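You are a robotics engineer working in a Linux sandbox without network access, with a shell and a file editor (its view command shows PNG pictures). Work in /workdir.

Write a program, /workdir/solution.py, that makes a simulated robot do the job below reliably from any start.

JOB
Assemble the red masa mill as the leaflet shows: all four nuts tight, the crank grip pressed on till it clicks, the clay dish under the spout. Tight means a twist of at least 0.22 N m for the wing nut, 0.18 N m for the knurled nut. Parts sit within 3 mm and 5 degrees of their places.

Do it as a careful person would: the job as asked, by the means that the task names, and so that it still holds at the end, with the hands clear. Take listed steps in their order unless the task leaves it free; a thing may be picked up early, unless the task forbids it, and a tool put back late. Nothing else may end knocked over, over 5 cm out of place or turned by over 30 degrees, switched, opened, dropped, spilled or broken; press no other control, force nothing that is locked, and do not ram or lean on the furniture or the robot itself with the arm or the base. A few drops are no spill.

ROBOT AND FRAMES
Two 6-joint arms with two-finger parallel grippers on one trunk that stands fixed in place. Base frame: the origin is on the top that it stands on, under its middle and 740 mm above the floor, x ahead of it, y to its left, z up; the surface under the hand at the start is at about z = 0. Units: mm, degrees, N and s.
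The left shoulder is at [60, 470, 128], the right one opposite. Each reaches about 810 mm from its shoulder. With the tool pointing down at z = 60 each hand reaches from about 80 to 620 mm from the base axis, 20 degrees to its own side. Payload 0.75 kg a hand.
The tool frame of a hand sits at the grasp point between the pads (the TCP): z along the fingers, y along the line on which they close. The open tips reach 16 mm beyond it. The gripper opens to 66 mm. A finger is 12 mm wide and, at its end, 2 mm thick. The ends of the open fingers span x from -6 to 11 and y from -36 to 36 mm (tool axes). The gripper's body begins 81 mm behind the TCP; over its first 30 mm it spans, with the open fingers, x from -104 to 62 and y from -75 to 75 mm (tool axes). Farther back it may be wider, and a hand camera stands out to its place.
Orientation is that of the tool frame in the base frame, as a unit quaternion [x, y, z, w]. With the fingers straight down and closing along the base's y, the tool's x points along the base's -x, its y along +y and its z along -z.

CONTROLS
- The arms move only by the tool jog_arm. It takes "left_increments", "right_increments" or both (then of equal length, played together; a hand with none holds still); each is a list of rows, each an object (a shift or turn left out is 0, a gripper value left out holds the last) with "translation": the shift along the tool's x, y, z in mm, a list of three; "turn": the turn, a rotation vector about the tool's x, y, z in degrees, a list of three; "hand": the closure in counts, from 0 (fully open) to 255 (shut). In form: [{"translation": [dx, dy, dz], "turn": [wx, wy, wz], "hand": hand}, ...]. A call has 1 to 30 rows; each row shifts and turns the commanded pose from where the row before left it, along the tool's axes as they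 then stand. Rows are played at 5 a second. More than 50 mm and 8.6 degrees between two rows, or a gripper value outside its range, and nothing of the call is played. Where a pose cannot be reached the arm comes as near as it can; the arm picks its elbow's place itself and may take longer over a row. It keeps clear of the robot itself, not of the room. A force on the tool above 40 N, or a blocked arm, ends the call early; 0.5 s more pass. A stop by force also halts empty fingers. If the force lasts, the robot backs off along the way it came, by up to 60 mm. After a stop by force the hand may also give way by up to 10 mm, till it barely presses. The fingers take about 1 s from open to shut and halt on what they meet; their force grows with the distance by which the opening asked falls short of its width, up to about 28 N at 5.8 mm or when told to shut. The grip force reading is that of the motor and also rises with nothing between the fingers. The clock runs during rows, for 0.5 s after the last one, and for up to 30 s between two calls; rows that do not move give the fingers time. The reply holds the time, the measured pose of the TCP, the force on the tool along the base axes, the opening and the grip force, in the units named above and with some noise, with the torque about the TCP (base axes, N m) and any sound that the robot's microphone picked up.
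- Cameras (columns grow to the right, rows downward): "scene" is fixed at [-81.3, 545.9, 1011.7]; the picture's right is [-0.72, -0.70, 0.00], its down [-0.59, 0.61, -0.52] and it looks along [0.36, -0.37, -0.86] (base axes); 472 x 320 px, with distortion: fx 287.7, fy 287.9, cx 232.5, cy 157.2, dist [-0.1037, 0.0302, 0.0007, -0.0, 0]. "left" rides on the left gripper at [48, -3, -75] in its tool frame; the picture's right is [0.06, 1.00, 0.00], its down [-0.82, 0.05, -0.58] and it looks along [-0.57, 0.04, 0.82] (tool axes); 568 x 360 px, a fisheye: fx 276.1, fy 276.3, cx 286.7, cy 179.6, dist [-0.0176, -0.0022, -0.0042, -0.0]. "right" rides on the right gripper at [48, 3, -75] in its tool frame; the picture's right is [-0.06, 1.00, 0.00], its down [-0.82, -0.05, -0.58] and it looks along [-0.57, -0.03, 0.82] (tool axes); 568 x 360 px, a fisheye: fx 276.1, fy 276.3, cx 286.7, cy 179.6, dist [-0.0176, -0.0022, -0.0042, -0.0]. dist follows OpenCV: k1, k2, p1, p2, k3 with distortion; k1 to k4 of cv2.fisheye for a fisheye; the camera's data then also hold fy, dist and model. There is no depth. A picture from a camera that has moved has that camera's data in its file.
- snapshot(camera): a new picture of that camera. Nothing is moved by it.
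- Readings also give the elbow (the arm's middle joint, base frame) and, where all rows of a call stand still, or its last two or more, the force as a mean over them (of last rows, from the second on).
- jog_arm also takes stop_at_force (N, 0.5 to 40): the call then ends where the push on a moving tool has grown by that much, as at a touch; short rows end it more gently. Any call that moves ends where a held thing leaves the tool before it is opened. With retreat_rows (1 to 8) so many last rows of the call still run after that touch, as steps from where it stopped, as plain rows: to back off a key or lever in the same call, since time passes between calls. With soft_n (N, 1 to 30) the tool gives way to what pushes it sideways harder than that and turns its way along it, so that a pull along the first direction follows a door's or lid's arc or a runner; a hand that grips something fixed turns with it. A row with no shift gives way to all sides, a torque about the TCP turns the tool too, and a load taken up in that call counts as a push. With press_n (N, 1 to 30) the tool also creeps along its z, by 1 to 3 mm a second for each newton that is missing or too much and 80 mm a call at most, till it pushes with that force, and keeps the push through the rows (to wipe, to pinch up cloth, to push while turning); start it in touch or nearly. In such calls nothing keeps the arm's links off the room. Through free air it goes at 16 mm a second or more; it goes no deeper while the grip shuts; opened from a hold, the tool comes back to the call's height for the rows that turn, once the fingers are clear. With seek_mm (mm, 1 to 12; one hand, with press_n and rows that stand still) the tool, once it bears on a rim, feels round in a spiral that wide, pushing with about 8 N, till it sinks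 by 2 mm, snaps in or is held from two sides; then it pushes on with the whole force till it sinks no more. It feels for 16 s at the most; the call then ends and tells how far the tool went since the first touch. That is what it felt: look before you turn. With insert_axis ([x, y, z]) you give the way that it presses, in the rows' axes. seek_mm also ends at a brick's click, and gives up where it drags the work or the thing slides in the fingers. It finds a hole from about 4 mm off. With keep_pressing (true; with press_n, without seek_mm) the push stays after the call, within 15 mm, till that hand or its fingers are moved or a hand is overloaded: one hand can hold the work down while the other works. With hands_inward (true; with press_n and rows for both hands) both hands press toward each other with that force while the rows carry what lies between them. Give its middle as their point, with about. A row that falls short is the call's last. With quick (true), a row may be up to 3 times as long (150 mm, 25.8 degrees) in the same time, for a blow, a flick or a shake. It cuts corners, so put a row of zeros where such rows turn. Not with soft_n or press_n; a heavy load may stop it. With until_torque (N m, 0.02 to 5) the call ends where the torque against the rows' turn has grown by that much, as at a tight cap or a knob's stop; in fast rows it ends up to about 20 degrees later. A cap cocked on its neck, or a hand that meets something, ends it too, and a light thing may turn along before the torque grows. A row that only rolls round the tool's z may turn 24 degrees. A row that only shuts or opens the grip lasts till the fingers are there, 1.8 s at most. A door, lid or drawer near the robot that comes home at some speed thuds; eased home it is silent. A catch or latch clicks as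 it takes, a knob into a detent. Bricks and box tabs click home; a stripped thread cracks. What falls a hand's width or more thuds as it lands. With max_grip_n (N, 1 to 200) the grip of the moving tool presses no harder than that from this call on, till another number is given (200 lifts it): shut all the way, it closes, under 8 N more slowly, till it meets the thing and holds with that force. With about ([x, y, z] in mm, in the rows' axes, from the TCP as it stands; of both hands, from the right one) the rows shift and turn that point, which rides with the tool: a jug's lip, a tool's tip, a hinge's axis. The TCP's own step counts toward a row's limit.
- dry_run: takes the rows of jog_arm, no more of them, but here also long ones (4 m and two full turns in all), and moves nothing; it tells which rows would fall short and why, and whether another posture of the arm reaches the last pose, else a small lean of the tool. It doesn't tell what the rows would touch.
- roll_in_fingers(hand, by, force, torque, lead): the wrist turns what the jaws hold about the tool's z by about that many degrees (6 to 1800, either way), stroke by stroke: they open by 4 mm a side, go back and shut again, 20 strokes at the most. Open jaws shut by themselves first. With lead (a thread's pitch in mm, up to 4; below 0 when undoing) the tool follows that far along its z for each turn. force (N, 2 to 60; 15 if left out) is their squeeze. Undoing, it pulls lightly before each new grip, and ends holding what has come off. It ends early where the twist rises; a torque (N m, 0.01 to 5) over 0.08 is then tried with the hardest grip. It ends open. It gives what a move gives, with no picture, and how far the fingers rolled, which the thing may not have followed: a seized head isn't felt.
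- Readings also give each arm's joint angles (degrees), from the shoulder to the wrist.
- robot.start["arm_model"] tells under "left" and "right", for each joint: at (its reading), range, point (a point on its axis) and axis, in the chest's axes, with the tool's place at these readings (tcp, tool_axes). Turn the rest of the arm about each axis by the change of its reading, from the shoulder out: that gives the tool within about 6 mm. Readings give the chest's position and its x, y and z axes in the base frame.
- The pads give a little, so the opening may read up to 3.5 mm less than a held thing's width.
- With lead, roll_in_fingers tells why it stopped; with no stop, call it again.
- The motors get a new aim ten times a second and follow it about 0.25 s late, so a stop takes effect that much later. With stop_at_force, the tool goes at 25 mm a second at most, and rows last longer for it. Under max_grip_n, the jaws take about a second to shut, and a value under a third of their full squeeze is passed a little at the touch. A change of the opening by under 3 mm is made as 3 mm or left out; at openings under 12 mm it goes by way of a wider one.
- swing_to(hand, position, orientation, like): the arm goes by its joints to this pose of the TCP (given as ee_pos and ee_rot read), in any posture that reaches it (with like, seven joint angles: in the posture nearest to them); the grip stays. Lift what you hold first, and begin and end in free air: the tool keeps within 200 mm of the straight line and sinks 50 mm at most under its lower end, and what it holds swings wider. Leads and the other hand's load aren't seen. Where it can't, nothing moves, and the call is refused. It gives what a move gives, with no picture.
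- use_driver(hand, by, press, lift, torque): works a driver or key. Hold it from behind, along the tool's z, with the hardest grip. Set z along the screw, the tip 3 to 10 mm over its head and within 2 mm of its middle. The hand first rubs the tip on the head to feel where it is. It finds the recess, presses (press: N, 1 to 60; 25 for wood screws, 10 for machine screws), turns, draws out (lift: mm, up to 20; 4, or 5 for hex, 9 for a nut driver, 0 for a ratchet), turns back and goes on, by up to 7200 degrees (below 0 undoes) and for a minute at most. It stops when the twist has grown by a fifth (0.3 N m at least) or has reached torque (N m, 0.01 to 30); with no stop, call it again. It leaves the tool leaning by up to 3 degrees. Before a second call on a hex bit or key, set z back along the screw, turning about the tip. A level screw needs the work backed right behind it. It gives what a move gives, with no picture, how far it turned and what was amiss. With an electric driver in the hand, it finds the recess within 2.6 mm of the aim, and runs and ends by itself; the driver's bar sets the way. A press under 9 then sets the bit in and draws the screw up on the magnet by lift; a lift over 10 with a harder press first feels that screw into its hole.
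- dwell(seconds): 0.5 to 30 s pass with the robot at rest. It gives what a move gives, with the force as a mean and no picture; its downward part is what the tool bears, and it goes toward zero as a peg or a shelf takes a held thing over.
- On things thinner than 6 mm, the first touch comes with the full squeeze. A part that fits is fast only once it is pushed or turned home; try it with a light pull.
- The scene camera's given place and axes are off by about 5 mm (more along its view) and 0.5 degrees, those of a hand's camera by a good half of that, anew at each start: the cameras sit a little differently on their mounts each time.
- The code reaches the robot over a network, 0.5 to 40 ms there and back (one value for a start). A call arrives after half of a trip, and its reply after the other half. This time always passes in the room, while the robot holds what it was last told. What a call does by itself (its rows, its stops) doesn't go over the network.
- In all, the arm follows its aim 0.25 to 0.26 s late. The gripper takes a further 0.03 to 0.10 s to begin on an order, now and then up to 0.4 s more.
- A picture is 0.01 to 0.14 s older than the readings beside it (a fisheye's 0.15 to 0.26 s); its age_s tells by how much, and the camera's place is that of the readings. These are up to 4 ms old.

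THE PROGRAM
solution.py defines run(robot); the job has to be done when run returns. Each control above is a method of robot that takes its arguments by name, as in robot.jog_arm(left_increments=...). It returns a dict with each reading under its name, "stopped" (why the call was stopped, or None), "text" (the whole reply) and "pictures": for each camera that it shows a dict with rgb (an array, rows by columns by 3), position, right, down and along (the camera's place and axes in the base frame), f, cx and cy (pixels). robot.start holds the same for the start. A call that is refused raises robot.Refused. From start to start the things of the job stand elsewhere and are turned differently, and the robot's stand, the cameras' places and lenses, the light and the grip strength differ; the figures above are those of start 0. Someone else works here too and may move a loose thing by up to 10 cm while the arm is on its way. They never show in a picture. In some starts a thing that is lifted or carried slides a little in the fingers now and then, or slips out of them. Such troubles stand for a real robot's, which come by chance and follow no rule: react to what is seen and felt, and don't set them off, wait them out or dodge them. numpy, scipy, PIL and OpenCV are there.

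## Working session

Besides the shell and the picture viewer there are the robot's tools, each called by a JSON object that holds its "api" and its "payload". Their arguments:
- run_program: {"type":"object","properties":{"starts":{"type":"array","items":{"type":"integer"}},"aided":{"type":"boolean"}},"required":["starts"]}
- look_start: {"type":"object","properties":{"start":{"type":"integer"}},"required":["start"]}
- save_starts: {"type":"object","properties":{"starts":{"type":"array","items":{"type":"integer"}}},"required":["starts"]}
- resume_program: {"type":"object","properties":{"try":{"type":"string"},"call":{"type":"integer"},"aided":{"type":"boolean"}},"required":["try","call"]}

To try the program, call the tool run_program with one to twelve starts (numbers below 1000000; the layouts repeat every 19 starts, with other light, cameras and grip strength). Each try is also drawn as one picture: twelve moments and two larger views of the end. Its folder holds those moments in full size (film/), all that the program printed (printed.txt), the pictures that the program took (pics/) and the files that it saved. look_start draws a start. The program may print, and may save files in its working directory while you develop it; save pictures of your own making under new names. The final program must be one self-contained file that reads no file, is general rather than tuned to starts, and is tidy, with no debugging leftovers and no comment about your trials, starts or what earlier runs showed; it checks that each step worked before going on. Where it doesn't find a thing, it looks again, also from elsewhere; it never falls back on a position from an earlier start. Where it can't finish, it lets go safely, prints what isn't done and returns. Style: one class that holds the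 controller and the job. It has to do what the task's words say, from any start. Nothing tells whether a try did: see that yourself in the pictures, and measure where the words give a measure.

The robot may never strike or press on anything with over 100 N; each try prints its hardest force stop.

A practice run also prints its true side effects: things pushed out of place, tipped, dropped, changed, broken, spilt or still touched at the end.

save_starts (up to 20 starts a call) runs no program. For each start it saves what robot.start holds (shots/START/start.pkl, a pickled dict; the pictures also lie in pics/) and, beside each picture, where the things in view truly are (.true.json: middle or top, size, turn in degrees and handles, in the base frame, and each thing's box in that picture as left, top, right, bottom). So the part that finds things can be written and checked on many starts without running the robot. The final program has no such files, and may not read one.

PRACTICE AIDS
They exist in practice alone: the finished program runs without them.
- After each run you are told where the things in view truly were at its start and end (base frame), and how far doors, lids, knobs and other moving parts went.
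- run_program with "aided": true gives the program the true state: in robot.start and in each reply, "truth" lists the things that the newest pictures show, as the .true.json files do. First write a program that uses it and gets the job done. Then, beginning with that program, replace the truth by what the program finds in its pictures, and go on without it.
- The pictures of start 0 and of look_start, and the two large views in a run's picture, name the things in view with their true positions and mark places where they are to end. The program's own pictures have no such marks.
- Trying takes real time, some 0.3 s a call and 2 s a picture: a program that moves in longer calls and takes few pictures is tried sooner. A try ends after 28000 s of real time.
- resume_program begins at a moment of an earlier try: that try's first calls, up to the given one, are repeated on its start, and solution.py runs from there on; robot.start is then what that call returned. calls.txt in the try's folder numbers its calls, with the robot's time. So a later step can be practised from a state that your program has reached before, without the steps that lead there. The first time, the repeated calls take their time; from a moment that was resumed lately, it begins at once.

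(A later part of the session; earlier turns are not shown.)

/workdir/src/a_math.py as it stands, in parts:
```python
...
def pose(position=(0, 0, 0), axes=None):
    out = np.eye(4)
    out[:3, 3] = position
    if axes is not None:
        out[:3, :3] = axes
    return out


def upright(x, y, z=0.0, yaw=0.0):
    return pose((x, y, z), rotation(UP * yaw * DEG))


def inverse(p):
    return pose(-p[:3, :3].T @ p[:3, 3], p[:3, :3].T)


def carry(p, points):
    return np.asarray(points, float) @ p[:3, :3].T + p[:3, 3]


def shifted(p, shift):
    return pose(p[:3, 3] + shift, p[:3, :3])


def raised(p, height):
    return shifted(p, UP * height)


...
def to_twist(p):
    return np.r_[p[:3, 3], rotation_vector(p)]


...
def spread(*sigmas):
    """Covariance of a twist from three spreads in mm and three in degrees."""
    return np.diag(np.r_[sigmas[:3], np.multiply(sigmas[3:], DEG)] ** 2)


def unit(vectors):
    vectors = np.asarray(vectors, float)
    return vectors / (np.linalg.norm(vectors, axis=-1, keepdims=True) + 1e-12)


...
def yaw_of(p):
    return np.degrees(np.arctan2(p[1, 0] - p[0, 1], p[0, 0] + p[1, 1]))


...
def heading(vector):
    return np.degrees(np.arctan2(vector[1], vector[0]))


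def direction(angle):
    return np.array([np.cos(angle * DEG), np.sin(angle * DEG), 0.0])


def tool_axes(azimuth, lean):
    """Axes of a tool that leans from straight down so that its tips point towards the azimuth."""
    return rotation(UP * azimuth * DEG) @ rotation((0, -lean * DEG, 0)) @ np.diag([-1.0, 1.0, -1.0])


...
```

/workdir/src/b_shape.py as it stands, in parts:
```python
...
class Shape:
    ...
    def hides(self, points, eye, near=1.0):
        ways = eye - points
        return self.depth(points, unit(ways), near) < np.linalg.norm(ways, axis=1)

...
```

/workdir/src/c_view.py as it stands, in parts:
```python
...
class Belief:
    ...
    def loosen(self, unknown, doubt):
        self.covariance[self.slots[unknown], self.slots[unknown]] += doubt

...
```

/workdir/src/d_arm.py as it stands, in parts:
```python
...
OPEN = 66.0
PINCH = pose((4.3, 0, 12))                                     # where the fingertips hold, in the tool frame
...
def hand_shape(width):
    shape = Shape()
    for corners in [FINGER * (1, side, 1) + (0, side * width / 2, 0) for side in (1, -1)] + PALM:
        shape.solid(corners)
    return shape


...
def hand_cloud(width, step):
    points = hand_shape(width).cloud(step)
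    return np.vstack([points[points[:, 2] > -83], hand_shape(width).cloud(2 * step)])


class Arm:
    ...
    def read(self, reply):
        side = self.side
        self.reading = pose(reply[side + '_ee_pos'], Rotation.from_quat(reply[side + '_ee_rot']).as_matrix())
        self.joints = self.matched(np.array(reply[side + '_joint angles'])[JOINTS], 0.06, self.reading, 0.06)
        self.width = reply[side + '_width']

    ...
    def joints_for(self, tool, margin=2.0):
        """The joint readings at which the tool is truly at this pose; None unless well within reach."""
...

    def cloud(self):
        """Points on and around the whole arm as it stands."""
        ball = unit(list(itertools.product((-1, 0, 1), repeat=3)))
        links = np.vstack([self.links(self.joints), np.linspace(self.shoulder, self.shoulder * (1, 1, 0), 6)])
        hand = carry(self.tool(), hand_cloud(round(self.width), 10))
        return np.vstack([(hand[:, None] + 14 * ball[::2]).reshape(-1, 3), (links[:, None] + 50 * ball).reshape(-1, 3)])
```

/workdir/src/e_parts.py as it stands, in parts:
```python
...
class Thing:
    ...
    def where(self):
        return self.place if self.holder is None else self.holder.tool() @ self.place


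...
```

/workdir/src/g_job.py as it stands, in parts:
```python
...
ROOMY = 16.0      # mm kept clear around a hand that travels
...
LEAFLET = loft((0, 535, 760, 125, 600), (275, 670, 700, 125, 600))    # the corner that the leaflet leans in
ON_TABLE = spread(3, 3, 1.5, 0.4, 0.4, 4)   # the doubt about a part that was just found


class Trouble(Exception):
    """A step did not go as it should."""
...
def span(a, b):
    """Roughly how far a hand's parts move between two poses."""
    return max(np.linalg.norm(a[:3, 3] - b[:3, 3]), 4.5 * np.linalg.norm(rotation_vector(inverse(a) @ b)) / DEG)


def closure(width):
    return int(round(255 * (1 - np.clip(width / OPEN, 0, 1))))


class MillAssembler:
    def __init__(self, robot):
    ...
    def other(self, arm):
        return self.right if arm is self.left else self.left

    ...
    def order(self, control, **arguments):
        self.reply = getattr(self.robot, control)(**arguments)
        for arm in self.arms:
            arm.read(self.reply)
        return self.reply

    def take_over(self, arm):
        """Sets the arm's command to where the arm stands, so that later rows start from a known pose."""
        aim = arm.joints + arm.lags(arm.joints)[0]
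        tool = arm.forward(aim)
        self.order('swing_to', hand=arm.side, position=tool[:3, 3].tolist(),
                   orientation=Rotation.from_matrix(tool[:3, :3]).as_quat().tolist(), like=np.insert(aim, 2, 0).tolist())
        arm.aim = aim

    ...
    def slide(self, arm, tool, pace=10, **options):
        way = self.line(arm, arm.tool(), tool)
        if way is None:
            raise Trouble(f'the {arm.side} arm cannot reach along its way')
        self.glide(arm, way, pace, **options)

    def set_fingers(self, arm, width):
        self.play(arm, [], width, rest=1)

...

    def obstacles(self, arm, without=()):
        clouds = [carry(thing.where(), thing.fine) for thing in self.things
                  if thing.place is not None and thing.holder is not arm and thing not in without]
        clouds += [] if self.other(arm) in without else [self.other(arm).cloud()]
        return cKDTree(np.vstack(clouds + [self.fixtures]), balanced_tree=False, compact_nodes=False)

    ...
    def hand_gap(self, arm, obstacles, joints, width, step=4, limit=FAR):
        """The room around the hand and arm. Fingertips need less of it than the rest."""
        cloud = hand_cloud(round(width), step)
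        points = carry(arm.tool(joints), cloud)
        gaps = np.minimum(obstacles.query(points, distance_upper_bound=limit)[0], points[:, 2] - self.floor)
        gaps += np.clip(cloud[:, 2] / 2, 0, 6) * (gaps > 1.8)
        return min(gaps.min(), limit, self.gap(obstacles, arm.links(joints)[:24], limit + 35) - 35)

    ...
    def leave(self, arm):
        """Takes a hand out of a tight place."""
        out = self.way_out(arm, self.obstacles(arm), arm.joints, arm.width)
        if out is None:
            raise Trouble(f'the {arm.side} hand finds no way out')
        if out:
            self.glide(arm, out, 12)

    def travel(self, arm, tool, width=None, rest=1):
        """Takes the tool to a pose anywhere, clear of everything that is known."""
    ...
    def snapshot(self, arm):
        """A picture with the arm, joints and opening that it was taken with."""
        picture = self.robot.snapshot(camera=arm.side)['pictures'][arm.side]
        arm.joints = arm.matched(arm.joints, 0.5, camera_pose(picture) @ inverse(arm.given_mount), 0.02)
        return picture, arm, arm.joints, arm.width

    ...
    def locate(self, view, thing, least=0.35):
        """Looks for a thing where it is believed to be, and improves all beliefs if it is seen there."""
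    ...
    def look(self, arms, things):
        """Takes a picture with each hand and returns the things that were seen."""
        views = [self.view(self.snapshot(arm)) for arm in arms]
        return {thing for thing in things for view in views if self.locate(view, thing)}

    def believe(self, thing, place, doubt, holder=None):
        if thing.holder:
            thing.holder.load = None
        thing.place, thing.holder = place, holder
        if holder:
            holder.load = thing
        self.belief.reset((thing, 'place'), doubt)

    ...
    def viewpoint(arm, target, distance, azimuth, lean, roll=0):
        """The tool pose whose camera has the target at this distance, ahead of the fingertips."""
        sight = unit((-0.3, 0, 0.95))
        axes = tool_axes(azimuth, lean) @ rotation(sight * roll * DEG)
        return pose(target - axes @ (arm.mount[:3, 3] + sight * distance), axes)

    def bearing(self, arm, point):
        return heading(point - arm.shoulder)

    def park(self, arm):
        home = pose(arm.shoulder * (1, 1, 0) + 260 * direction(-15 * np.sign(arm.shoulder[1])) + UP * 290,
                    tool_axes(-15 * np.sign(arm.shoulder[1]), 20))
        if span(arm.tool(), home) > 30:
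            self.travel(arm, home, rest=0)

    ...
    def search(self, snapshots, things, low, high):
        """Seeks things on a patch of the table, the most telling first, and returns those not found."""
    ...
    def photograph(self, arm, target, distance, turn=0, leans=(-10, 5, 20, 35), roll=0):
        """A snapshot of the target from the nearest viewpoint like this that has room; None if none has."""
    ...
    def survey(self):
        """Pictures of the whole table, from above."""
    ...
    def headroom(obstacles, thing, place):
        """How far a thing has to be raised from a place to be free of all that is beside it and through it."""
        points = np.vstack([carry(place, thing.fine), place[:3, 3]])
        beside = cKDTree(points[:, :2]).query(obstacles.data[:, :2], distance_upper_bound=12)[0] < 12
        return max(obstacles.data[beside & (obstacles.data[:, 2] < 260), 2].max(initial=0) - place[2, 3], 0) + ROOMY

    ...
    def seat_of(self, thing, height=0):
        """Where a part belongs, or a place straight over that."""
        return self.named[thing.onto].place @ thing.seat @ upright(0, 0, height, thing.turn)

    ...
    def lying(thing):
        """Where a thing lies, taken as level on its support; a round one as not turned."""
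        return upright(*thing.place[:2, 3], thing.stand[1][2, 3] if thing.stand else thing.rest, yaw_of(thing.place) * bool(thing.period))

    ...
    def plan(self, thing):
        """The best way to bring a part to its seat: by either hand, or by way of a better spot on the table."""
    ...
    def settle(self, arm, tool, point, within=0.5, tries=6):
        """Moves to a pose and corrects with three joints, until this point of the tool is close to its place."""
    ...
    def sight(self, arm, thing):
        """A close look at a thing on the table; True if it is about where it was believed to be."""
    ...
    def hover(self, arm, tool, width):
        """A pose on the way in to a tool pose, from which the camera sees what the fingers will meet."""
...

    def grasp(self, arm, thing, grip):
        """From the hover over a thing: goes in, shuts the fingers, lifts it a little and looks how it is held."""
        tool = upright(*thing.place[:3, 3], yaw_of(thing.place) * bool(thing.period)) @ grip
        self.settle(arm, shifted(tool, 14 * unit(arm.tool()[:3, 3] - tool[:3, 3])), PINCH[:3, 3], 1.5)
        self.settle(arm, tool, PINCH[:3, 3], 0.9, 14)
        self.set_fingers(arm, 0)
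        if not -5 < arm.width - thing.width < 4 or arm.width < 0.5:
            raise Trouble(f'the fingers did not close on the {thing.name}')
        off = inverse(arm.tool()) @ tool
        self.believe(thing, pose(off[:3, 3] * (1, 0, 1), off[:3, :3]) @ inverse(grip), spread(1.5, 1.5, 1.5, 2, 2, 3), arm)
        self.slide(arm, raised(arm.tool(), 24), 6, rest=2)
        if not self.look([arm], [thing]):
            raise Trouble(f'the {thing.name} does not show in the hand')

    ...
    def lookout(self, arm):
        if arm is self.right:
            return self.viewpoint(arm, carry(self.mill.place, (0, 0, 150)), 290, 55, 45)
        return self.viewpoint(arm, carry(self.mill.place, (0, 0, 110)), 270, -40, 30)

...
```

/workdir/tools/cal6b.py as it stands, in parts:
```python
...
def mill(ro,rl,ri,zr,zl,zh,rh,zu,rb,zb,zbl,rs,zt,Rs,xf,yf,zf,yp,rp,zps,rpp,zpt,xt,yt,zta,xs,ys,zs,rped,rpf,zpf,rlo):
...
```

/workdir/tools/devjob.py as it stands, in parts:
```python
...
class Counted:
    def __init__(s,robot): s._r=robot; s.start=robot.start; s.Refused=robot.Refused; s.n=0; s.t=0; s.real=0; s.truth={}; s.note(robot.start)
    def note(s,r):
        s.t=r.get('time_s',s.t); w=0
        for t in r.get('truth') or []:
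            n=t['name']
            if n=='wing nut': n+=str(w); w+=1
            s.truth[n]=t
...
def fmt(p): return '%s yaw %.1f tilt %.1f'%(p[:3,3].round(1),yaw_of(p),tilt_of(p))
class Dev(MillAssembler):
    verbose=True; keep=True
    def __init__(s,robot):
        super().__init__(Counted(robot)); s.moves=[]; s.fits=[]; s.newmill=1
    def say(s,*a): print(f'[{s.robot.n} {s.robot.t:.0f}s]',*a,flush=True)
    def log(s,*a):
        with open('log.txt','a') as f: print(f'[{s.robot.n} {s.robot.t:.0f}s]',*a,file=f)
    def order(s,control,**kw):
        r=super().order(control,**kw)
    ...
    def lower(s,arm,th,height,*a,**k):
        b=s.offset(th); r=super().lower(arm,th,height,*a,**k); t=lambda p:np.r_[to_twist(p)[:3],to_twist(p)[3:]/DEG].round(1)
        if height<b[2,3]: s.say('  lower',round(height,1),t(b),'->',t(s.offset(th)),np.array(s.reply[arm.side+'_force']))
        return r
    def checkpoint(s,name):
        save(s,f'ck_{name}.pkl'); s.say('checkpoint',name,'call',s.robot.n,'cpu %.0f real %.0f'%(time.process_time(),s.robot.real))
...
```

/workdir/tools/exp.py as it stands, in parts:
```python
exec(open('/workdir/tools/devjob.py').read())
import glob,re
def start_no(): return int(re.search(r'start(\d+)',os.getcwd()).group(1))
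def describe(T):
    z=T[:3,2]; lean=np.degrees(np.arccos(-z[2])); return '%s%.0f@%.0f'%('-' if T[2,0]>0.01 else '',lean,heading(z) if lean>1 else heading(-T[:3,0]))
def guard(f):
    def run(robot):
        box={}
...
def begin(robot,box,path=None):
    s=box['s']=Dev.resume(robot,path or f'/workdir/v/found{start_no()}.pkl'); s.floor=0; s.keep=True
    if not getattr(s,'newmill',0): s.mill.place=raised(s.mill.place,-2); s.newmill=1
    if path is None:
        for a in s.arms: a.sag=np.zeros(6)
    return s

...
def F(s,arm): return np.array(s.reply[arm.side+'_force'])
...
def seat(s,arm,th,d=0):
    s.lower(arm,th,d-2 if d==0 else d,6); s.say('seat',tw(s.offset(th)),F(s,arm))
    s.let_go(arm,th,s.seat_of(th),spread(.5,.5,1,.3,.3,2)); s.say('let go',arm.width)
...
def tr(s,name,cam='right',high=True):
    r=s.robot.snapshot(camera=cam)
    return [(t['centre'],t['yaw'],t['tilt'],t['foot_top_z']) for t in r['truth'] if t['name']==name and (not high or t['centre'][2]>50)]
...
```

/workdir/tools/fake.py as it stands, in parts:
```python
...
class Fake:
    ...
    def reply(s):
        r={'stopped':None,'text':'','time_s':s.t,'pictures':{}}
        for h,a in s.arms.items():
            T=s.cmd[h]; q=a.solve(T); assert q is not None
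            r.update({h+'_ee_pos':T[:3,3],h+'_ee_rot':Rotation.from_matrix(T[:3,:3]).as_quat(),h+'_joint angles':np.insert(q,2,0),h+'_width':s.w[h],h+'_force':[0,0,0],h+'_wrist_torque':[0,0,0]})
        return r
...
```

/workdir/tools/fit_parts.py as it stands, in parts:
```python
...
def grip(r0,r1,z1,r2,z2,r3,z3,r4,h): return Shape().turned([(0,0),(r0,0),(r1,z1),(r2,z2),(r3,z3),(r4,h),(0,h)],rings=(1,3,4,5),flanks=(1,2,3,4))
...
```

```bash
cd /workdir; python - <<'EOF'
p='src/g_job.py'; t=open(p).read()
t=t.replace('''    def obstacles(self, arm, without=()):
        clouds = [carry(thing.where(), thing.fine) for thing in self.things
                  if thing.place is not None and thing.holder is not arm and thing not in without]
        clouds += [] if self.other(arm) in without else [self.other(arm).cloud()]
        return cKDTree(np.vstack(clouds + [self.fixtures]), balanced_tree=False, compact_nodes=False)''',
'''    def obstacles(self, arm, without=(), more=()):
        clouds = [carry(thing.where(), thing.fine) for thing in self.things
                  if thing.place is not None and thing.holder is not arm and thing not in without]
        clouds += [] if self.other(arm) in without else [self.other(arm).cloud()]
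        return cKDTree(np.vstack([*clouds, *more, self.fixtures]), balanced_tree=False, compact_nodes=False)''')
a=t.index("    def grasp(self")
t=t[:a]+'''    def close_in(self, arm, tool, width):
        """From the hover over a thing: goes in and shuts the fingers on it."""
        self.settle(arm, shifted(tool, 14 * unit(arm.tool()[:3, 3] - tool[:3, 3])), PINCH[:3, 3], 1.5)
        self.settle(arm, tool, PINCH[:3, 3], 0.9, 14)
        self.set_fingers(arm, 0)
        if not -5 < arm.width - width < 4 or arm.width < 0.5:
            raise Trouble(f'the {arm.side} fingers closed to {arm.width} mm, not to {width} mm')

    def grasp(self, thing, way):
        """Takes hold of a thing, lifts it a little and looks how it is held."""
        arm, tool = way.arm, upright(*thing.place[:3, 3], yaw_of(thing.place) * bool(thing.period)) @ way.grip.tool
        self.close_in(arm, tool, way.grip.width)
        off = inverse(arm.tool()) @ tool
        self.believe(thing, pose(off[:3, 3] * (1, 0, 1), off[:3, :3]) @ inverse(way.grip.tool), IN_HAND, arm)
        thing.stand, thing.rest = None, 0
        self.slide(arm, raised(arm.tool(), 24), 6, rest=2)
        if not self.look([arm], [thing]):
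            raise Trouble(f'the {thing.name} does not show in the hand')

    def let_go(self, arm, thing, place, doubt):
        self.set_fingers(arm, min(arm.width + 8, OPEN))
        self.believe(thing, place, doubt)

    def set_down(self, arm, thing, spot, drop):
        self.travel(arm, raised(spot, 24) @ inverse(thing.place))
        self.look([arm], [thing])
        self.slide(arm, raised(spot, -1) @ inverse(thing.place), 5, rest=1, lead=np.zeros(6))
        self.let_go(arm, thing, spot, ON_TABLE)
        self.leave(arm)

    def find(self, arm, thing):
        """Looks again for a thing that is not where it was: first around there, then all over the table."""
        sought = self.named[thing.stand[0]] if thing.stand else thing
        if thing.place is not None:
            spot = thing.where()[:3, 3] * (1, 1, 0)
            snapshots = [self.photograph(arm, spot, 290, turn) for turn in (-20, 20)]
            if not self.search([snapshot for snapshot in snapshots if snapshot], [sought], spot[:2] - 180, spot[:2] + 180):
                return
        if self.search(self.survey(), [sought], *TABLE):
            raise Trouble(f'the {thing.name} is nowhere to be seen')

    def fetch(self, thing):
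        """Gets a part into the hand that will fit it, and returns that way."""
        for _ in range(8):
            if thing.place is None:
                self.find(self.left, thing)
            way, start = self.plan(thing), self.lying(thing)
            self.park(self.other(way.arm))
            width = way.grip.width + 12
            self.travel(way.arm, self.hover(way.arm, start @ way.grip.tool, width), width, rest=2)
            if not self.sight(way.arm, thing):
                self.find(way.arm, thing)
            elif span(start, self.lying(thing)) < 35:
                self.grasp(thing, way)
                if way.final:
                    return way
                self.set_down(way.arm, thing, way.goal, way.drop)
        raise Trouble(f'the {thing.name} does not stay where it is seen')

    # Fitting -----------------------------------------------------------------------------------

    def offset(self, thing):
        """A part's place as seen from its seat."""
        return inverse(self.seat_of(thing)) @ thing.where()

    def watch(self, arm, thing):
        """Sends the free hand to where its camera sees a held part from the side as it goes to its seat."""
        holder, lookouts = thing.holder, []
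        places = [self.seat_of(thing, height) for height in (0, *thing.gates)]
        tools = [place @ inverse(thing.place) for place in places]
        postures = [holder.joints_for(tool, 0) for tool in tools]
        obstacles = self.obstacles(arm, more=[holder.cloud(joints) for joints in postures if joints is not None])
        target = np.mean([carry(place, thing.coarse.mean(0)) for place in places], axis=0)
        target = (target + carry(self.mill.place, (0, 0, 150))) / 2
        for distance, turn, lean in itertools.product((230, 260, 290, 340, 400), (0, 20, -20, 40, -40), (45, 35, 25)):
            tool = self.viewpoint(arm, target, distance, self.bearing(arm, target) + turn, lean)
            joints = arm.joints_for(tool, 6)
            if joints is not None and self.hand_gap(arm, obstacles, joints, OPEN, 8) > ROOMY + 8:
                eye = carry(inverse(tools[-1]) @ tool, arm.mount[:3, 3])
                hidden = hand_shape(round(holder.width)).hides(carry(thing.place, thing.coarse), eye).mean()
                lookouts.append((4 * hidden + distance / 100 + abs(turn) / 50 - lean / 40, tool))
        if not lookouts:
            raise Trouble(f'the {arm.side} hand has no room to watch from')
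        self.travel(arm, min(lookouts, key=lambda lookout: lookout[0])[1], OPEN)

    def check_hold(self, arm, thing):
        """Looks with both hands at the mill and at the held part, which may have shifted in the fingers."""
        views = [self.view(self.snapshot(each)) for each in (arm, self.other(arm))]
        self.belief.loosen((arm, 'bias'), spread(0.3, 0.3, 0.3, 0.05, 0.05, 0.05))
        for known, view in itertools.product(dict.fromkeys([self.mill, self.named[thing.onto]]), views):
            self.locate(view, known)
        for shift in (0.3, 3):
            self.belief.loosen((thing, 'place'), shift ** 2 * spread(1, 1, 1, 1.7, 1.7, 1.7))
            if any([self.locate(view, thing) for view in views]):
                return
        raise Trouble(f'the {thing.name} does not show in the hand')

    def hold_over(self, arm, thing, height, within=0.5, aside=(0, 0)):
        self.settle(arm, self.seat_of(thing, height) @ upright(*aside) @ inverse(thing.place), thing.place[:3, 3], within)

    def lower(self, arm, thing, height, pace=4, aside=(0, 0)):
        """Lowers a held part towards a height over its seat, and returns the height that it gets to."""
        self.slide(arm, self.seat_of(thing, height) @ upright(*aside) @ inverse(thing.place), pace, rest=1, lead=np.zeros(6))
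        return self.offset(thing)[2, 3]

    def descend(self, arm, thing, height):
        """Lowers a held part in stages, and stops where it is held up; returns the height that it gets to."""
        now = self.offset(thing)[2, 3]
        for stage in np.linspace(now, height, int(abs(now - height) // 14) + 2)[1:]:
            now = self.lower(arm, thing, stage, 6)
            if now > stage + 4:
                return self.lower(arm, thing, now - 1)
        return now

    def enter(self, arm, thing, gate):
        """Feels a held part into a narrow fit, trying farther and farther from where the cameras put it."""
        for attempt in range(20):
            aside = 0.8 * np.sqrt(attempt) * direction(137.5 * attempt)[:2]
            if attempt % 4 == 0:
                self.hold_over(arm, thing, gate + 5, 1.0)
                self.check_hold(arm, thing)
            self.hold_over(arm, thing, gate + 4, aside=aside)
            if self.lower(arm, thing, gate - 7, aside=aside) < gate - 3:
                return
            self.lower(arm, thing, gate + 4, aside=aside)
        raise Trouble(f'the {thing.name} does not go in')

    def bring(self, arm, thing):
        rise = self.headroom(self.obstacles(arm, [self.other(arm)]), thing, self.seat_of(thing))
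        self.travel(arm, self.seat_of(thing, rise) @ inverse(thing.place))
        self.watch(self.other(arm), thing)
        self.check_hold(arm, thing)

    def inspect(self, thing, height):
        """Looks with both hands whether a part that was let go sits at this height over its seat."""
        self.believe(thing, self.seat_of(thing, height), spread(1.5, 1.5, 4, 1.5, 1.5, 4))
        return self.look(self.arms, [thing])

    def fit(self, thing):
        """Takes a part to its seat and lets go of it there."""
        way = self.fetch(thing)
        arm = way.arm
        self.bring(arm, thing)
        for gate in thing.gates:
            self.enter(arm, thing, gate)
        self.descend(arm, thing, way.drop or thing.perch - 2)
        self.let_go(arm, thing, self.seat_of(thing, thing.perch), SEATED)
        self.leave(arm)
        self.inspect(thing, thing.perch)
        thing.seated = True

    # Screwing ----------------------------------------------------------------------------------

    def wrench_posture(self, arm, nut, point, width, stroke):
        """The joints at which a stroke of the wrist around a point can begin, with the hand as upright as may be."""
        obstacles, best = self.obstacles(arm, [nut]), (np.inf, None)
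        for lean, azimuth in [(0, 0), *itertools.product(range(4, 25, 4), range(0, 360, 15))]:
            joints = arm.joints_for(pose(point, tool_axes(azimuth, lean)) @ pose((0, 0, -12)), 1)
            if joints is not None and lean / 4 < best[0]:
                rolls = [np.r_[joints[:5], roll] for roll in range(-170, 171, 10)]
                gaps = np.array([self.hand_gap(arm, obstacles, each, width, 4, 12) for each in rolls])
                for end in range(stroke // 10, len(rolls)):
                    cost = lean / 4 + 100 / max(gaps[end - stroke // 10:end + 1].min(), 0.1) ** 2 + (45 / joints[2]) ** 4
                    best = min(best, (cost, rolls[end]), key=lambda option: option[0])
        if best[0] > 15:
            raise Trouble(f'there is no room to turn the {nut.name}')
        return best[1]

    def roll(self, arm, width, angle, step, **options):
        """Sets the fingers, then turns the wrist alone; returns why the call was stopped, if it was."""
        count = int(np.ceil(abs(angle) / step))
        rows = [{'hand': closure(width)}] + [{'turn': [0, 0, -angle / count]} for _ in range(count)]
        arm.aim = arm.aim + (0, 0, 0, 0, 0, angle)
        stopped = self.order('jog_arm', **{arm.side + '_increments': rows}, **options)['stopped']
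        if stopped:
            self.take_over(arm)
        return stopped

    def twist(self, arm):
        """The torque with which the hand turns clockwise about its own axis."""
        return -np.dot(self.reply[arm.side + '_wrist_torque'], arm.tool()[:3, 2])

    def straddle(self, arm, nut, height, stroke):
        """Puts the open fingers around a nut, ready for a stroke, and returns that tool pose."""
        tool = arm.tool(self.wrench_posture(arm, nut, self.seat_of(nut, height)[:3, 3], 42, stroke))
        self.travel(arm, tool @ pose((0, 0, -26)), 42, rest=2)
        self.belief.loosen((arm, 'bias'), spread(0.3, 0.3, 0.3, 0.05, 0.05, 0.05))
        self.look([arm], [self.mill])
        self.settle(arm, tool, (0, 0, 12), 0.8, 10)
        return tool
'''
t=t.replace("ON_TABLE = spread(3, 3, 1.5, 0.4, 0.4, 4)   # the doubt about a part that was just found\n",
"""TABLE = (40, -420), (700, 660)     # the part of the table that the hands can reach
ON_TABLE = spread(3, 3, 1.5, 0.4, 0.4, 4)   # the doubt about a part that was just found,
IN_HAND = spread(1.5, 1.5, 1.5, 2, 2, 3)    # about one that was just taken,
SEATED = spread(0.5, 0.5, 0.7, 0.3, 0.3, 2)   # and about one that was just fitted
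""")
open(p,'w').write(t)
p='src/d_arm.py'; t=open(p).read()
t=t.replace('''    def cloud(self):
        """Points on and around the whole arm as it stands."""
        ball = unit(list(itertools.product((-1, 0, 1), repeat=3)))
        links = np.vstack([self.links(self.joints), np.linspace(self.shoulder, self.shoulder * (1, 1, 0), 6)])
        hand = carry(self.tool(), hand_cloud(round(self.width), 10))''','''    def cloud(self, joints):
        """Points on and around the whole arm."""
        ball = unit(list(itertools.product((-1, 0, 1), repeat=3)))
        links = np.vstack([self.links(joints), np.linspace(self.shoulder, self.shoulder * (1, 1, 0), 6)])
        hand = carry(self.tool(joints), hand_cloud(round(self.width), 10))''')
open(p,'w').write(t)
p='src/g_job.py'; t=open(p).read()
t=t.replace("[self.other(arm).cloud()]","[self.other(arm).cloud(self.other(arm).joints)]")
open(p,'w').write(t)

p='tools/devjob.py'; t=open(p).read()
t=t.replace("if height<b[2,3]: s.say(","if height<b[2,3]: s.log(")
t=t.replace("    def checkpoint(s,name):","""    def plan(s,th):
        w=super().plan(th); s.say(th.name,th.place[:2,3].round(),w.arm.side[0],'%.1f'%w.cost,describe(s.lying(th)@w.grip.tool),'->',describe(w.goal@w.grip.tool),'drop',w.drop,'' if w.final else 'stage %s'%w.goal[:2,3]); return w
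    def grasp(s,th,way):
        try: super().grasp(th,way)
        finally: s.log('held',way.arm.width,th.holder and tw(way.grip.tool@th.place))
    def find(s,arm,th):
        s.say(' FIND',th.name); super().find(arm,th); s.say(' found',fmt(th.place))
    def enter(s,arm,th,g):
        n=len(s.moves); s.tries=0; super().enter(arm,th,g); s.say(' gate',g,'moves',len(s.moves)-n,tw(s.offset(th)))
    def descend(s,arm,th,h):
        r=super().descend(arm,th,h); s.say(' down',round(h,1),tw(s.offset(th)),s.reply[arm.side+'_force']); return r
    def inspect(s,th,h):
        r=super().inspect(th,h); s.say(' inspect',bool(r),tw(s.offset(th)),s.true(th)); return r
    def true(s,th):
        key={'spindle':'mill spindle','wiper':'masa wiper','worm':'feed worm','gasket':'ring gasket','hopper':'corn hopper','bridge':'bearing bridge','crank':'mill crank','washer':'crank washer','dish':'clay dish'}.get(th.name,th.name)
        return [(t['centre'][:2],t['foot_top_z'],t['yaw'],t['tilt']) for t in s.robot.last if t['name']==key and np.linalg.norm(th.where()[:2,3]-t['centre'][:2])<70]
    def checkpoint(s,name):""")
t=t.replace("        for t in r.get('truth') or []:","        s.last=r.get('truth') or getattr(s,'_l',[]); s._l=s.last\n        for t in r.get('truth') or []:")
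t=t.replace("def __init__(s,robot): s._r=robot;","def __init__(s,robot): s._l=[]; s._r=robot;")
t=t.replace("class Dev(","""def describe(T):
    z=T[:3,2]; lean=np.degrees(np.arccos(-z[2])); return '%s%.0f@%.0f'%('-' if T[2,0]>0.01 else '',lean,heading(z) if lean>1 else heading(-T[:3,0]))
def tw(p): t=to_twist(p); return np.r_[t[:3],t[3:]/DEG].round(1)
class Dev(""")
open(p,'w').write(t)
EOF
cat > solution.py <<'EOF'
exec(open('/workdir/tools/exp.py').read(),globals())
@guard
def run(robot,box):
    s=begin(robot,box,'/workdir/runs/025_start4/ck_upper.pkl')
    L,R=s.arms; arm=L
    for t in s.things[2:9]: t.seated=True
    nuts=[t for t in s.things if t.name=='wing nut']
    def st(t,pic=True): s.say(t,[(x[1],x[3][0]) for x in tr(s,'wing nut')] if pic else '',F(s,L),'T %.2f'%s.twist(L),'w',L.width,'q6 %.1f'%L.joints[5],'lag',(L.aim-L.joints)[5].round(1))
    for k,th in enumerate(nuts):
        s.fit(th); s.checkpoint('nut%d'%k)
        if k==0: R0=R.tool()
        T=s.straddle(arm,th,11.5,220); s.say(describe(T),L.joints)
        for i in range(11):
            r=s.roll(arm,18,-215,24,until_torque=0.3)
            if i in(0,1,10) or r: st('fwd')
            if r: s.say(r); break
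            s.roll(arm,42,215,24)
        s.leave(arm); s.checkpoint('run%d'%k)
EOF
```

```text
(no output)
```

{"api": "resume_program", "payload": {"try": "025_start4", "call": 302, "aided": true}}

```text
start 4: the program ran to its end; ended at 799 s after 223 calls; force stops 0; side effects: none; picture: runs/035_start4/film.png
truly, at the start (base frame, mm): bronze bush middle [342.0, -54.0, 11.0], turned -79.0 degrees; mill spindle middle [166.0, -300.0, 98.0], turned -64.0 degrees; masa wiper middle [247.0, 170.0, 9.0], turned -13.0 degrees; grinding plate middle [284.0, 328.0, 12.0], turned -93.0 degrees; corn hopper middle [456.0, 579.0, 35.0], turned -81.0 degrees; feed worm middle [304.0, -121.0, 17.0], turned -96.0 degrees; ring gasket middle [243.0, 505.0, 16.0], turned -89.0 degrees; upper plate middle [452.0, 352.0, 15.0], turned -90.0 degrees; bearing bridge middle [616.0, -201.0, 7.0], turned -98.0 degrees; nylon bush middle [363.0, -104.0, 12.0], turned -92.0 degrees; mill crank middle [490.0, -90.0, 15.0], turned -96.0 degrees; crank washer middle [144.0, -256.0, 39.0], turned -64.0 degrees; clay dish middle [340.0, -288.0, 19.0], turned -94.0 degrees; wing nut middle [187.0, -24.0, 10.0], turned -51.0 degrees; wing nut middle [130.0, -29.0, 10.0], turned -34.0 degrees; wing nut middle [226.0, -111.0, 10.0], turned -18.0 degrees
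truly, at the end (base frame, mm): mill spindle middle [395.0, 90.0, 140.0], turned 120.0 degrees; corn hopper middle [456.0, 579.0, 35.0], turned -81.0 degrees; feed worm middle [395.0, 90.0, 122.0], turned -61.0 degrees; upper plate middle [389.0, 79.0, 109.0], turned 149.0 degrees; bearing bridge middle [616.0, -201.0, 7.0], turned -98.0 degrees; nylon bush middle [363.0, -104.0, 12.0], turned -92.0 degrees; mill crank middle [490.0, -90.0, 15.0], turned -96.0 degrees; crank washer middle [144.0, -254.0, 39.0], turned -64.0 degrees; clay dish middle [340.0, -288.0, 19.0], turned -94.0 degrees; wing nut middle [351.0, 165.0, 114.0], turned 14.0 degrees; wing nut middle [351.0, 15.0, 119.0], turned 132.0 degrees; wing nut middle [482.0, 90.0, 119.0], turned -101.0 degrees; knurled nut middle [226.0, 73.0, 9.0], turned -86.0 degrees; crank grip middle [302.0, 1.0, 21.0], turned -106.0 degrees; spindle block middle [156.0, -279.0, 19.0], turned -64.0 degrees; leaflet middle [644.0, 350.0, 133.0], turned -90.0 degrees

[77 562s]  gate 12 moves 57 [-0.3 -0.5  5.4  0.2 -0.   0.1]
[78 563s]  down 4 [-0.3 -0.4  5.5  0.1 -0.1  0.1] [3.1, 3.3, 0.0]
[82 566s]  inspect True [-0.5 -1.8  4.6 -0.  -0.2  0.5] [([482.0, 90.0], [110.0, 129.0], -104.0, 0)]
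[82 566s] checkpoint nut0 call 82 cpu 5 real 114
[89 584s] -12@-106 [ 36.41  42.26  45.24  15.57  87.17 169.91]
[92 587s] fwd [(-101.0, 110.0)] [-3.3  2.4 -1.8] T -0.02 w 19.2 q6 105.2 lag -0.1
[92 587s] stopped in row 4 (left hand): the held thing left the tool; the commanded pose is now the measured one
[93 588s] checkpoint run0 call 93 cpu 9 real 132
[93 588s] wing nut [185. -24.] l 5.0 -10@145 -> -10@75 drop 0.0 
[97 601s]  FIND wing nut
[99 604s]  found [177.8  41.4  -0.1] yaw 121.2 tilt 0.0
[99 604s] wing nut [178.  41.] l 4.9 -10@136 -> -10@75 drop 0.0 
[117 630s]  gate 12 moves 4 [ 1.   0.7  6.8  0.1 -0.3 -0. ]
[118 631s]  down 4 [ 1.   0.6  6.8 -0.1 -0.2 -0.1] [0.5, 0.5, 14.6]
[122 633s]  inspect True [0.4 0.5 6.8 0.3 0.4 1.4] [([351.0, 165.0], [110.0, 129.0], -119.0, 0)]
[122 633s] checkpoint nut1 call 122 cpu 15 real 185
[127 650s] 20@-15 [ 51.1    3.42 107.85 -11.14  52.31  70.  ]
[129 652s] fwd [(8.0, 109.0), (-101.0, 110.0)] [0.3 1.7 1.1] T 0.00 w 16.4 q6 -144.2 lag -0.8
[132 658s] fwd [(-170.0, 109.0), (-101.0, 110.0)] [0.8 1.7 1.4] T 0.03 w 17.5 q6 -144.4 lag -0.6
[152 717s] fwd [(14.0, 104.0), (-101.0, 110.0)] [-0.6  1.3 -0.8] T -0.03 w 18.2 q6 -142.6 lag 0.4
[152 717s] stopped in row 10 (left hand): the held thing left the tool; the commanded pose is now the measured one
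[153 718s] checkpoint run1 call 153 cpu 20 real 286
[153 718s] wing nut [129. -30.] l 7.7 30@161 -> 30@-30 drop 0.0 
[218 796s]  gate 12 moves 45 [-0.5 -1.3  5.8  0.1 -0.4 -0.3]
[219 797s]  down 4 [-0.6 -1.2  5.8  0.1  0.2 -0. ] [-4.6, 6.1, 0.4]
[223 799s]  inspect True [ 0.2 -1.1  6.  -0.1 -0.1 -3.2] [([351.0, 15.0], [110.0, 129.0], 132.0, 0)]
[223 799s] checkpoint nut2 call 223 cpu 23 real 403
Traceback (most recent call last):
  File "solution.py", line 12, in run
    T=s.straddle(arm,th,11.5,220); s.say(describe(T),L.joints)
  File "/workdir/src/g_job.py", line 805, in straddle
    tool = arm.tool(self.wrench_posture(arm, nut, self.seat_of(nut, height)[:3, 3], 42, stroke))
                    ~~~~~~~~~~~~~~~~~~~^^^^^^^^^^^^^^^^^^^^^^^^^^^^^^^^^^^^^^^^^^^^^^^^^^^^^^^^
  File "/workdir/src/g_job.py", line 786, in wrench_posture
    raise Trouble(f'there is no room to turn the {nut.name}')
<run_path>.Trouble: there is no room to turn the wing nut
```

```bash
cd /workdir; head -12 runs/035_start4/printed.txt | cut -c1-200; grep -v "fit .* mill" runs/035_start4/log.txt | awk -F'[][ ]' '$2<80 || $2>153' | cut -c1-150 | head -90
```

```text
[0 468s] wing nut [ 226. -109.] r 11.8 45@161 -> 45@75 drop 0.0 
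[77 562s]  gate 12 moves 57 [-0.3 -0.5  5.4  0.2 -0.   0.1]
[78 563s]  down 4 [-0.3 -0.4  5.5  0.1 -0.1  0.1] [3.1, 3.3, 0.0]
[82 566s]  inspect True [-0.5 -1.8  4.6 -0.  -0.2  0.5] [([482.0, 90.0], [110.0, 129.0], -104.0, 0)]
[82 566s] checkpoint nut0 call 82 cpu 5 real 114
[89 584s] -12@-106 [ 36.41  42.26  45.24  15.57  87.17 169.91]
[92 587s] fwd [(-101.0, 110.0)] [-3.3  2.4 -1.8] T -0.02 w 19.2 q6 105.2 lag -0.1
[92 587s] stopped in row 4 (left hand): the held thing left the tool; the commanded pose is now the measured one
[93 588s] checkpoint run0 call 93 cpu 9 real 132
[93 588s] wing nut [185. -24.] l 5.0 -10@145 -> -10@75 drop 0.0 
[97 601s]  FIND wing nut
[99 604s]  found [177.8  41.4  -0.1] yaw 121.2 tilt 0.0
[5 482s] fit 5 r wing nut OK sup 0.57 n 122 sur 0.7 d [ 0.1 -0.5 -1.5 -0.1  0.1  0.9] dist 144
[12 491s] fit 12 r wing nut OK sup 0.55 n 128 sur 0.9 d [ 1.1  0.2  0.6 -0.2  1.3 -0.8] dist 101
[12 491s] held 13.3 [ 0.4  0.1  0.9 -0.5  1.8 -0.6]
[16 500s] fit 15 r wing nut OK sup 0.50 n 151 sur 1.3 d [ 1.1  0.  -0.7  0.1  1.1  1.3] dist 102
[16 500s] fit 16 l wing nut OK sup 0.47 n 62 sur 0.8 d [ 0.8  0.1 -0.5 -0.1  0.1  0. ] dist 240
[23 506s] fit 22 r wing nut OK sup 0.50 n 151 sur 0.6 d [ 0.3 -0.  -0.1 -0.5  0.1  0.6] dist 102
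[23 506s] fit 23 l wing nut OK sup 0.39 n 60 sur 0.4 d [ 0.1  0.  -0.1 -0.   0.   0. ] dist 248
[27 511s]   lower 5 [-0.2 -0.3 16.  -0.5  0.7  0.4] -> [ 0.5 -0.6 11.2 -0.2 -0.5 -0.3] [5.3 5.2 1.3]
[34 518s]   lower 5 [-0.5  0.5 16.8 -0.3  0.2 -0.1] -> [ 1.6 -0.5  9.9 -0.  -0.5 -0.2] [-2.8 -2.6  3.2]
[42 526s]   lower 5 [ 0.3 -2.1 16.8 -0.  -0.9  0.1] -> [ 0.9 -1.   9.7 -0.2 -0.5  0.1] [ 0.4 -0.8  3. ]
[46 531s]   lower 5 [ 0.7  0.9 16.2 -0.1  0.2  0.3] -> [ 1.8  0.4 10.1 -0.3 -0.4  0.3] [ 1.  -2.2  6.1]
[50 533s] fit 49 r wing nut OK sup 0.45 n 148 sur 1.5 d [0.  0.  0.5 0.4 0.4 1.2] dist 101
[50 533s] fit 50 l wing nut REJ sup 0.35 n 61 sur -1.0 d [-0.1  0.   0.1 -0.  -0.   0. ] dist 247
[56 540s]   lower 5 [-1.6 -0.4 17.  -0.2  0.1  0.2] -> [-0.5 -1.8 10.1 -0.4 -0.5 -0.1] [1.5 0.8 1.6]
[63 547s]   lower 5 [ 1.7 -1.1 15.6 -0.2 -0.6 -0.4] -> [ 2.6 -1.3 10.8 -0.1 -0.7 -0.2] [ 0.9 -0.3  3. ]
[72 556s]   lower 5 [-0.9  1.4 16.2  0.1 -0.3 -0.3] -> [-0.1  1.5 10.9 -0.2 -0.6  0.1] [1.7 0.1 3.9]
[77 562s]   lower 5 [-0.8 -2.2 15.8  0.2  0.1  0.1] -> [-0.3 -0.5  5.4  0.2 -0.   0.1] [ 0.  -1.3  7.3]
[78 563s]   lower 4.0 [-0.3 -0.5  5.4  0.2 -0.   0.1] -> [-0.3 -0.4  5.5  0.1 -0.1  0.1] [3.1 3.3 0. ]
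[157 727s] fit 157 l wing nut OK sup 0.63 n 132 sur 0.8 d [ 1.4 -2.1 -0.1  0.1  0.   0.6] dist 142
[164 735s] fit 164 l wing nut OK sup 0.43 n 112 sur 1.5 d [ 2.   0.4 -0.9  1.7  0.7 -4. ] dist 103
[164 735s] held 12.6 [ 0.6 -0.2 -0.2  1.2  0.9 -3.5]
[169 747s] fit 168 l wing nut OK sup 0.43 n 116 sur 1.6 d [ 0.1  0.6 -0.7  0.9 -0.1 -0.7] dist 103
[169 747s] fit 169 r wing nut OK sup 0.36 n 52 sur 0.6 d [ 0.1 -0.2 -0.1  0.2  0.1 -0.2] dist 209
[173 749s] fit 172 l wing nut OK sup 0.46 n 117 sur 1.2 d [-0.1  0.2 -0.2  0.5 -0.9 -1.2] dist 102
[173 749s] fit 173 r wing nut REJ sup 0.28 n 53 sur -1.0 d [ 0.4  0.2 -0.3 -0.1  0.1 -0.1] dist 215
[175 752s]   lower 5 [ 0.3 -0.2 16.6 -0.2 -0.3  0.1] -> [ 0.1 -0.2  9.9 -0.  -0.5 -0.2] [-1.8 -0.2  7.5]
[183 760s]   lower 5 [-1.3  1.8 15.4  0.1  0.7  0.3] -> [ 0.4 -0.1  9.9 -0.  -0.2 -0. ] [-2.6  1.8 11.5]
[188 765s]   lower 5 [ 0.2 -1.3 16.2  0.4 -0.1 -0.3] -> [ 0.7 -1.   9.6  0.3 -0.3 -0.1] [-3.6  3.6 11.8]
[192 770s]   lower 5 [ 0.6  1.5 16.1  0.5 -0.2  0.4] -> [ 1.7  1.8 10.5  0.  -0.5 -0. ] [-2.1  1.  10.2]
[196 772s] fit 195 l wing nut OK sup 0.45 n 115 sur 1.2 d [0.5 0.1 0.3 0.4 0.1 0.3] dist 102
[196 772s] fit 196 r wing nut REJ sup 0.20 n 52 sur -1.0 d [ 0.2  0.1 -0.1 -0.   0.1 -0.1] dist 211
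[202 779s]   lower 5 [-1.6  0.2 16.  -0.2  0.3  0.1] -> [-0.6  0.   9.9 -0.2 -0.5 -0. ] [ 0.7 -2.4  4.6]
[205 782s]   lower 5 [ 1.4 -1.2 16.7 -0.  -0.3 -0.1] -> [ 1.5 -1.  10.   0.  -0.2  0.1] [-2.8  2.6  7.2]
[212 790s]   lower 5 [-0.7  1.6 15.8 -0.1  0.2  0.4] -> [ 0.9  0.1  9.6 -0.2 -0.5 -0.1] [-0.8 -1.1  8.1]
[218 796s]   lower 5 [-1.3 -1.6 16.   0.3  0.2  0. ] -> [-0.5 -1.3  5.8  0.1 -0.4 -0.3] [-1.3  0.   4.5]
[219 797s]   lower 4.0 [-0.5 -1.3  5.8  0.1 -0.4 -0.3] -> [-0.6 -1.2  5.8  0.1  0.2 -0. ] [-4.6  6.1  0.4]
[223 799s] fit 222 l wing nut OK sup 0.56 n 145 sur 1.0 d [-0.2 -1.2  0.5 -0.3 -0.2 -3.3] dist 127
[223 799s] fit 223 r wing nut OK sup 0.48 n 83 sur 1.0 d [ 0.2 -0.4 -0.1  0.1 -0.  -0. ] dist 218
```

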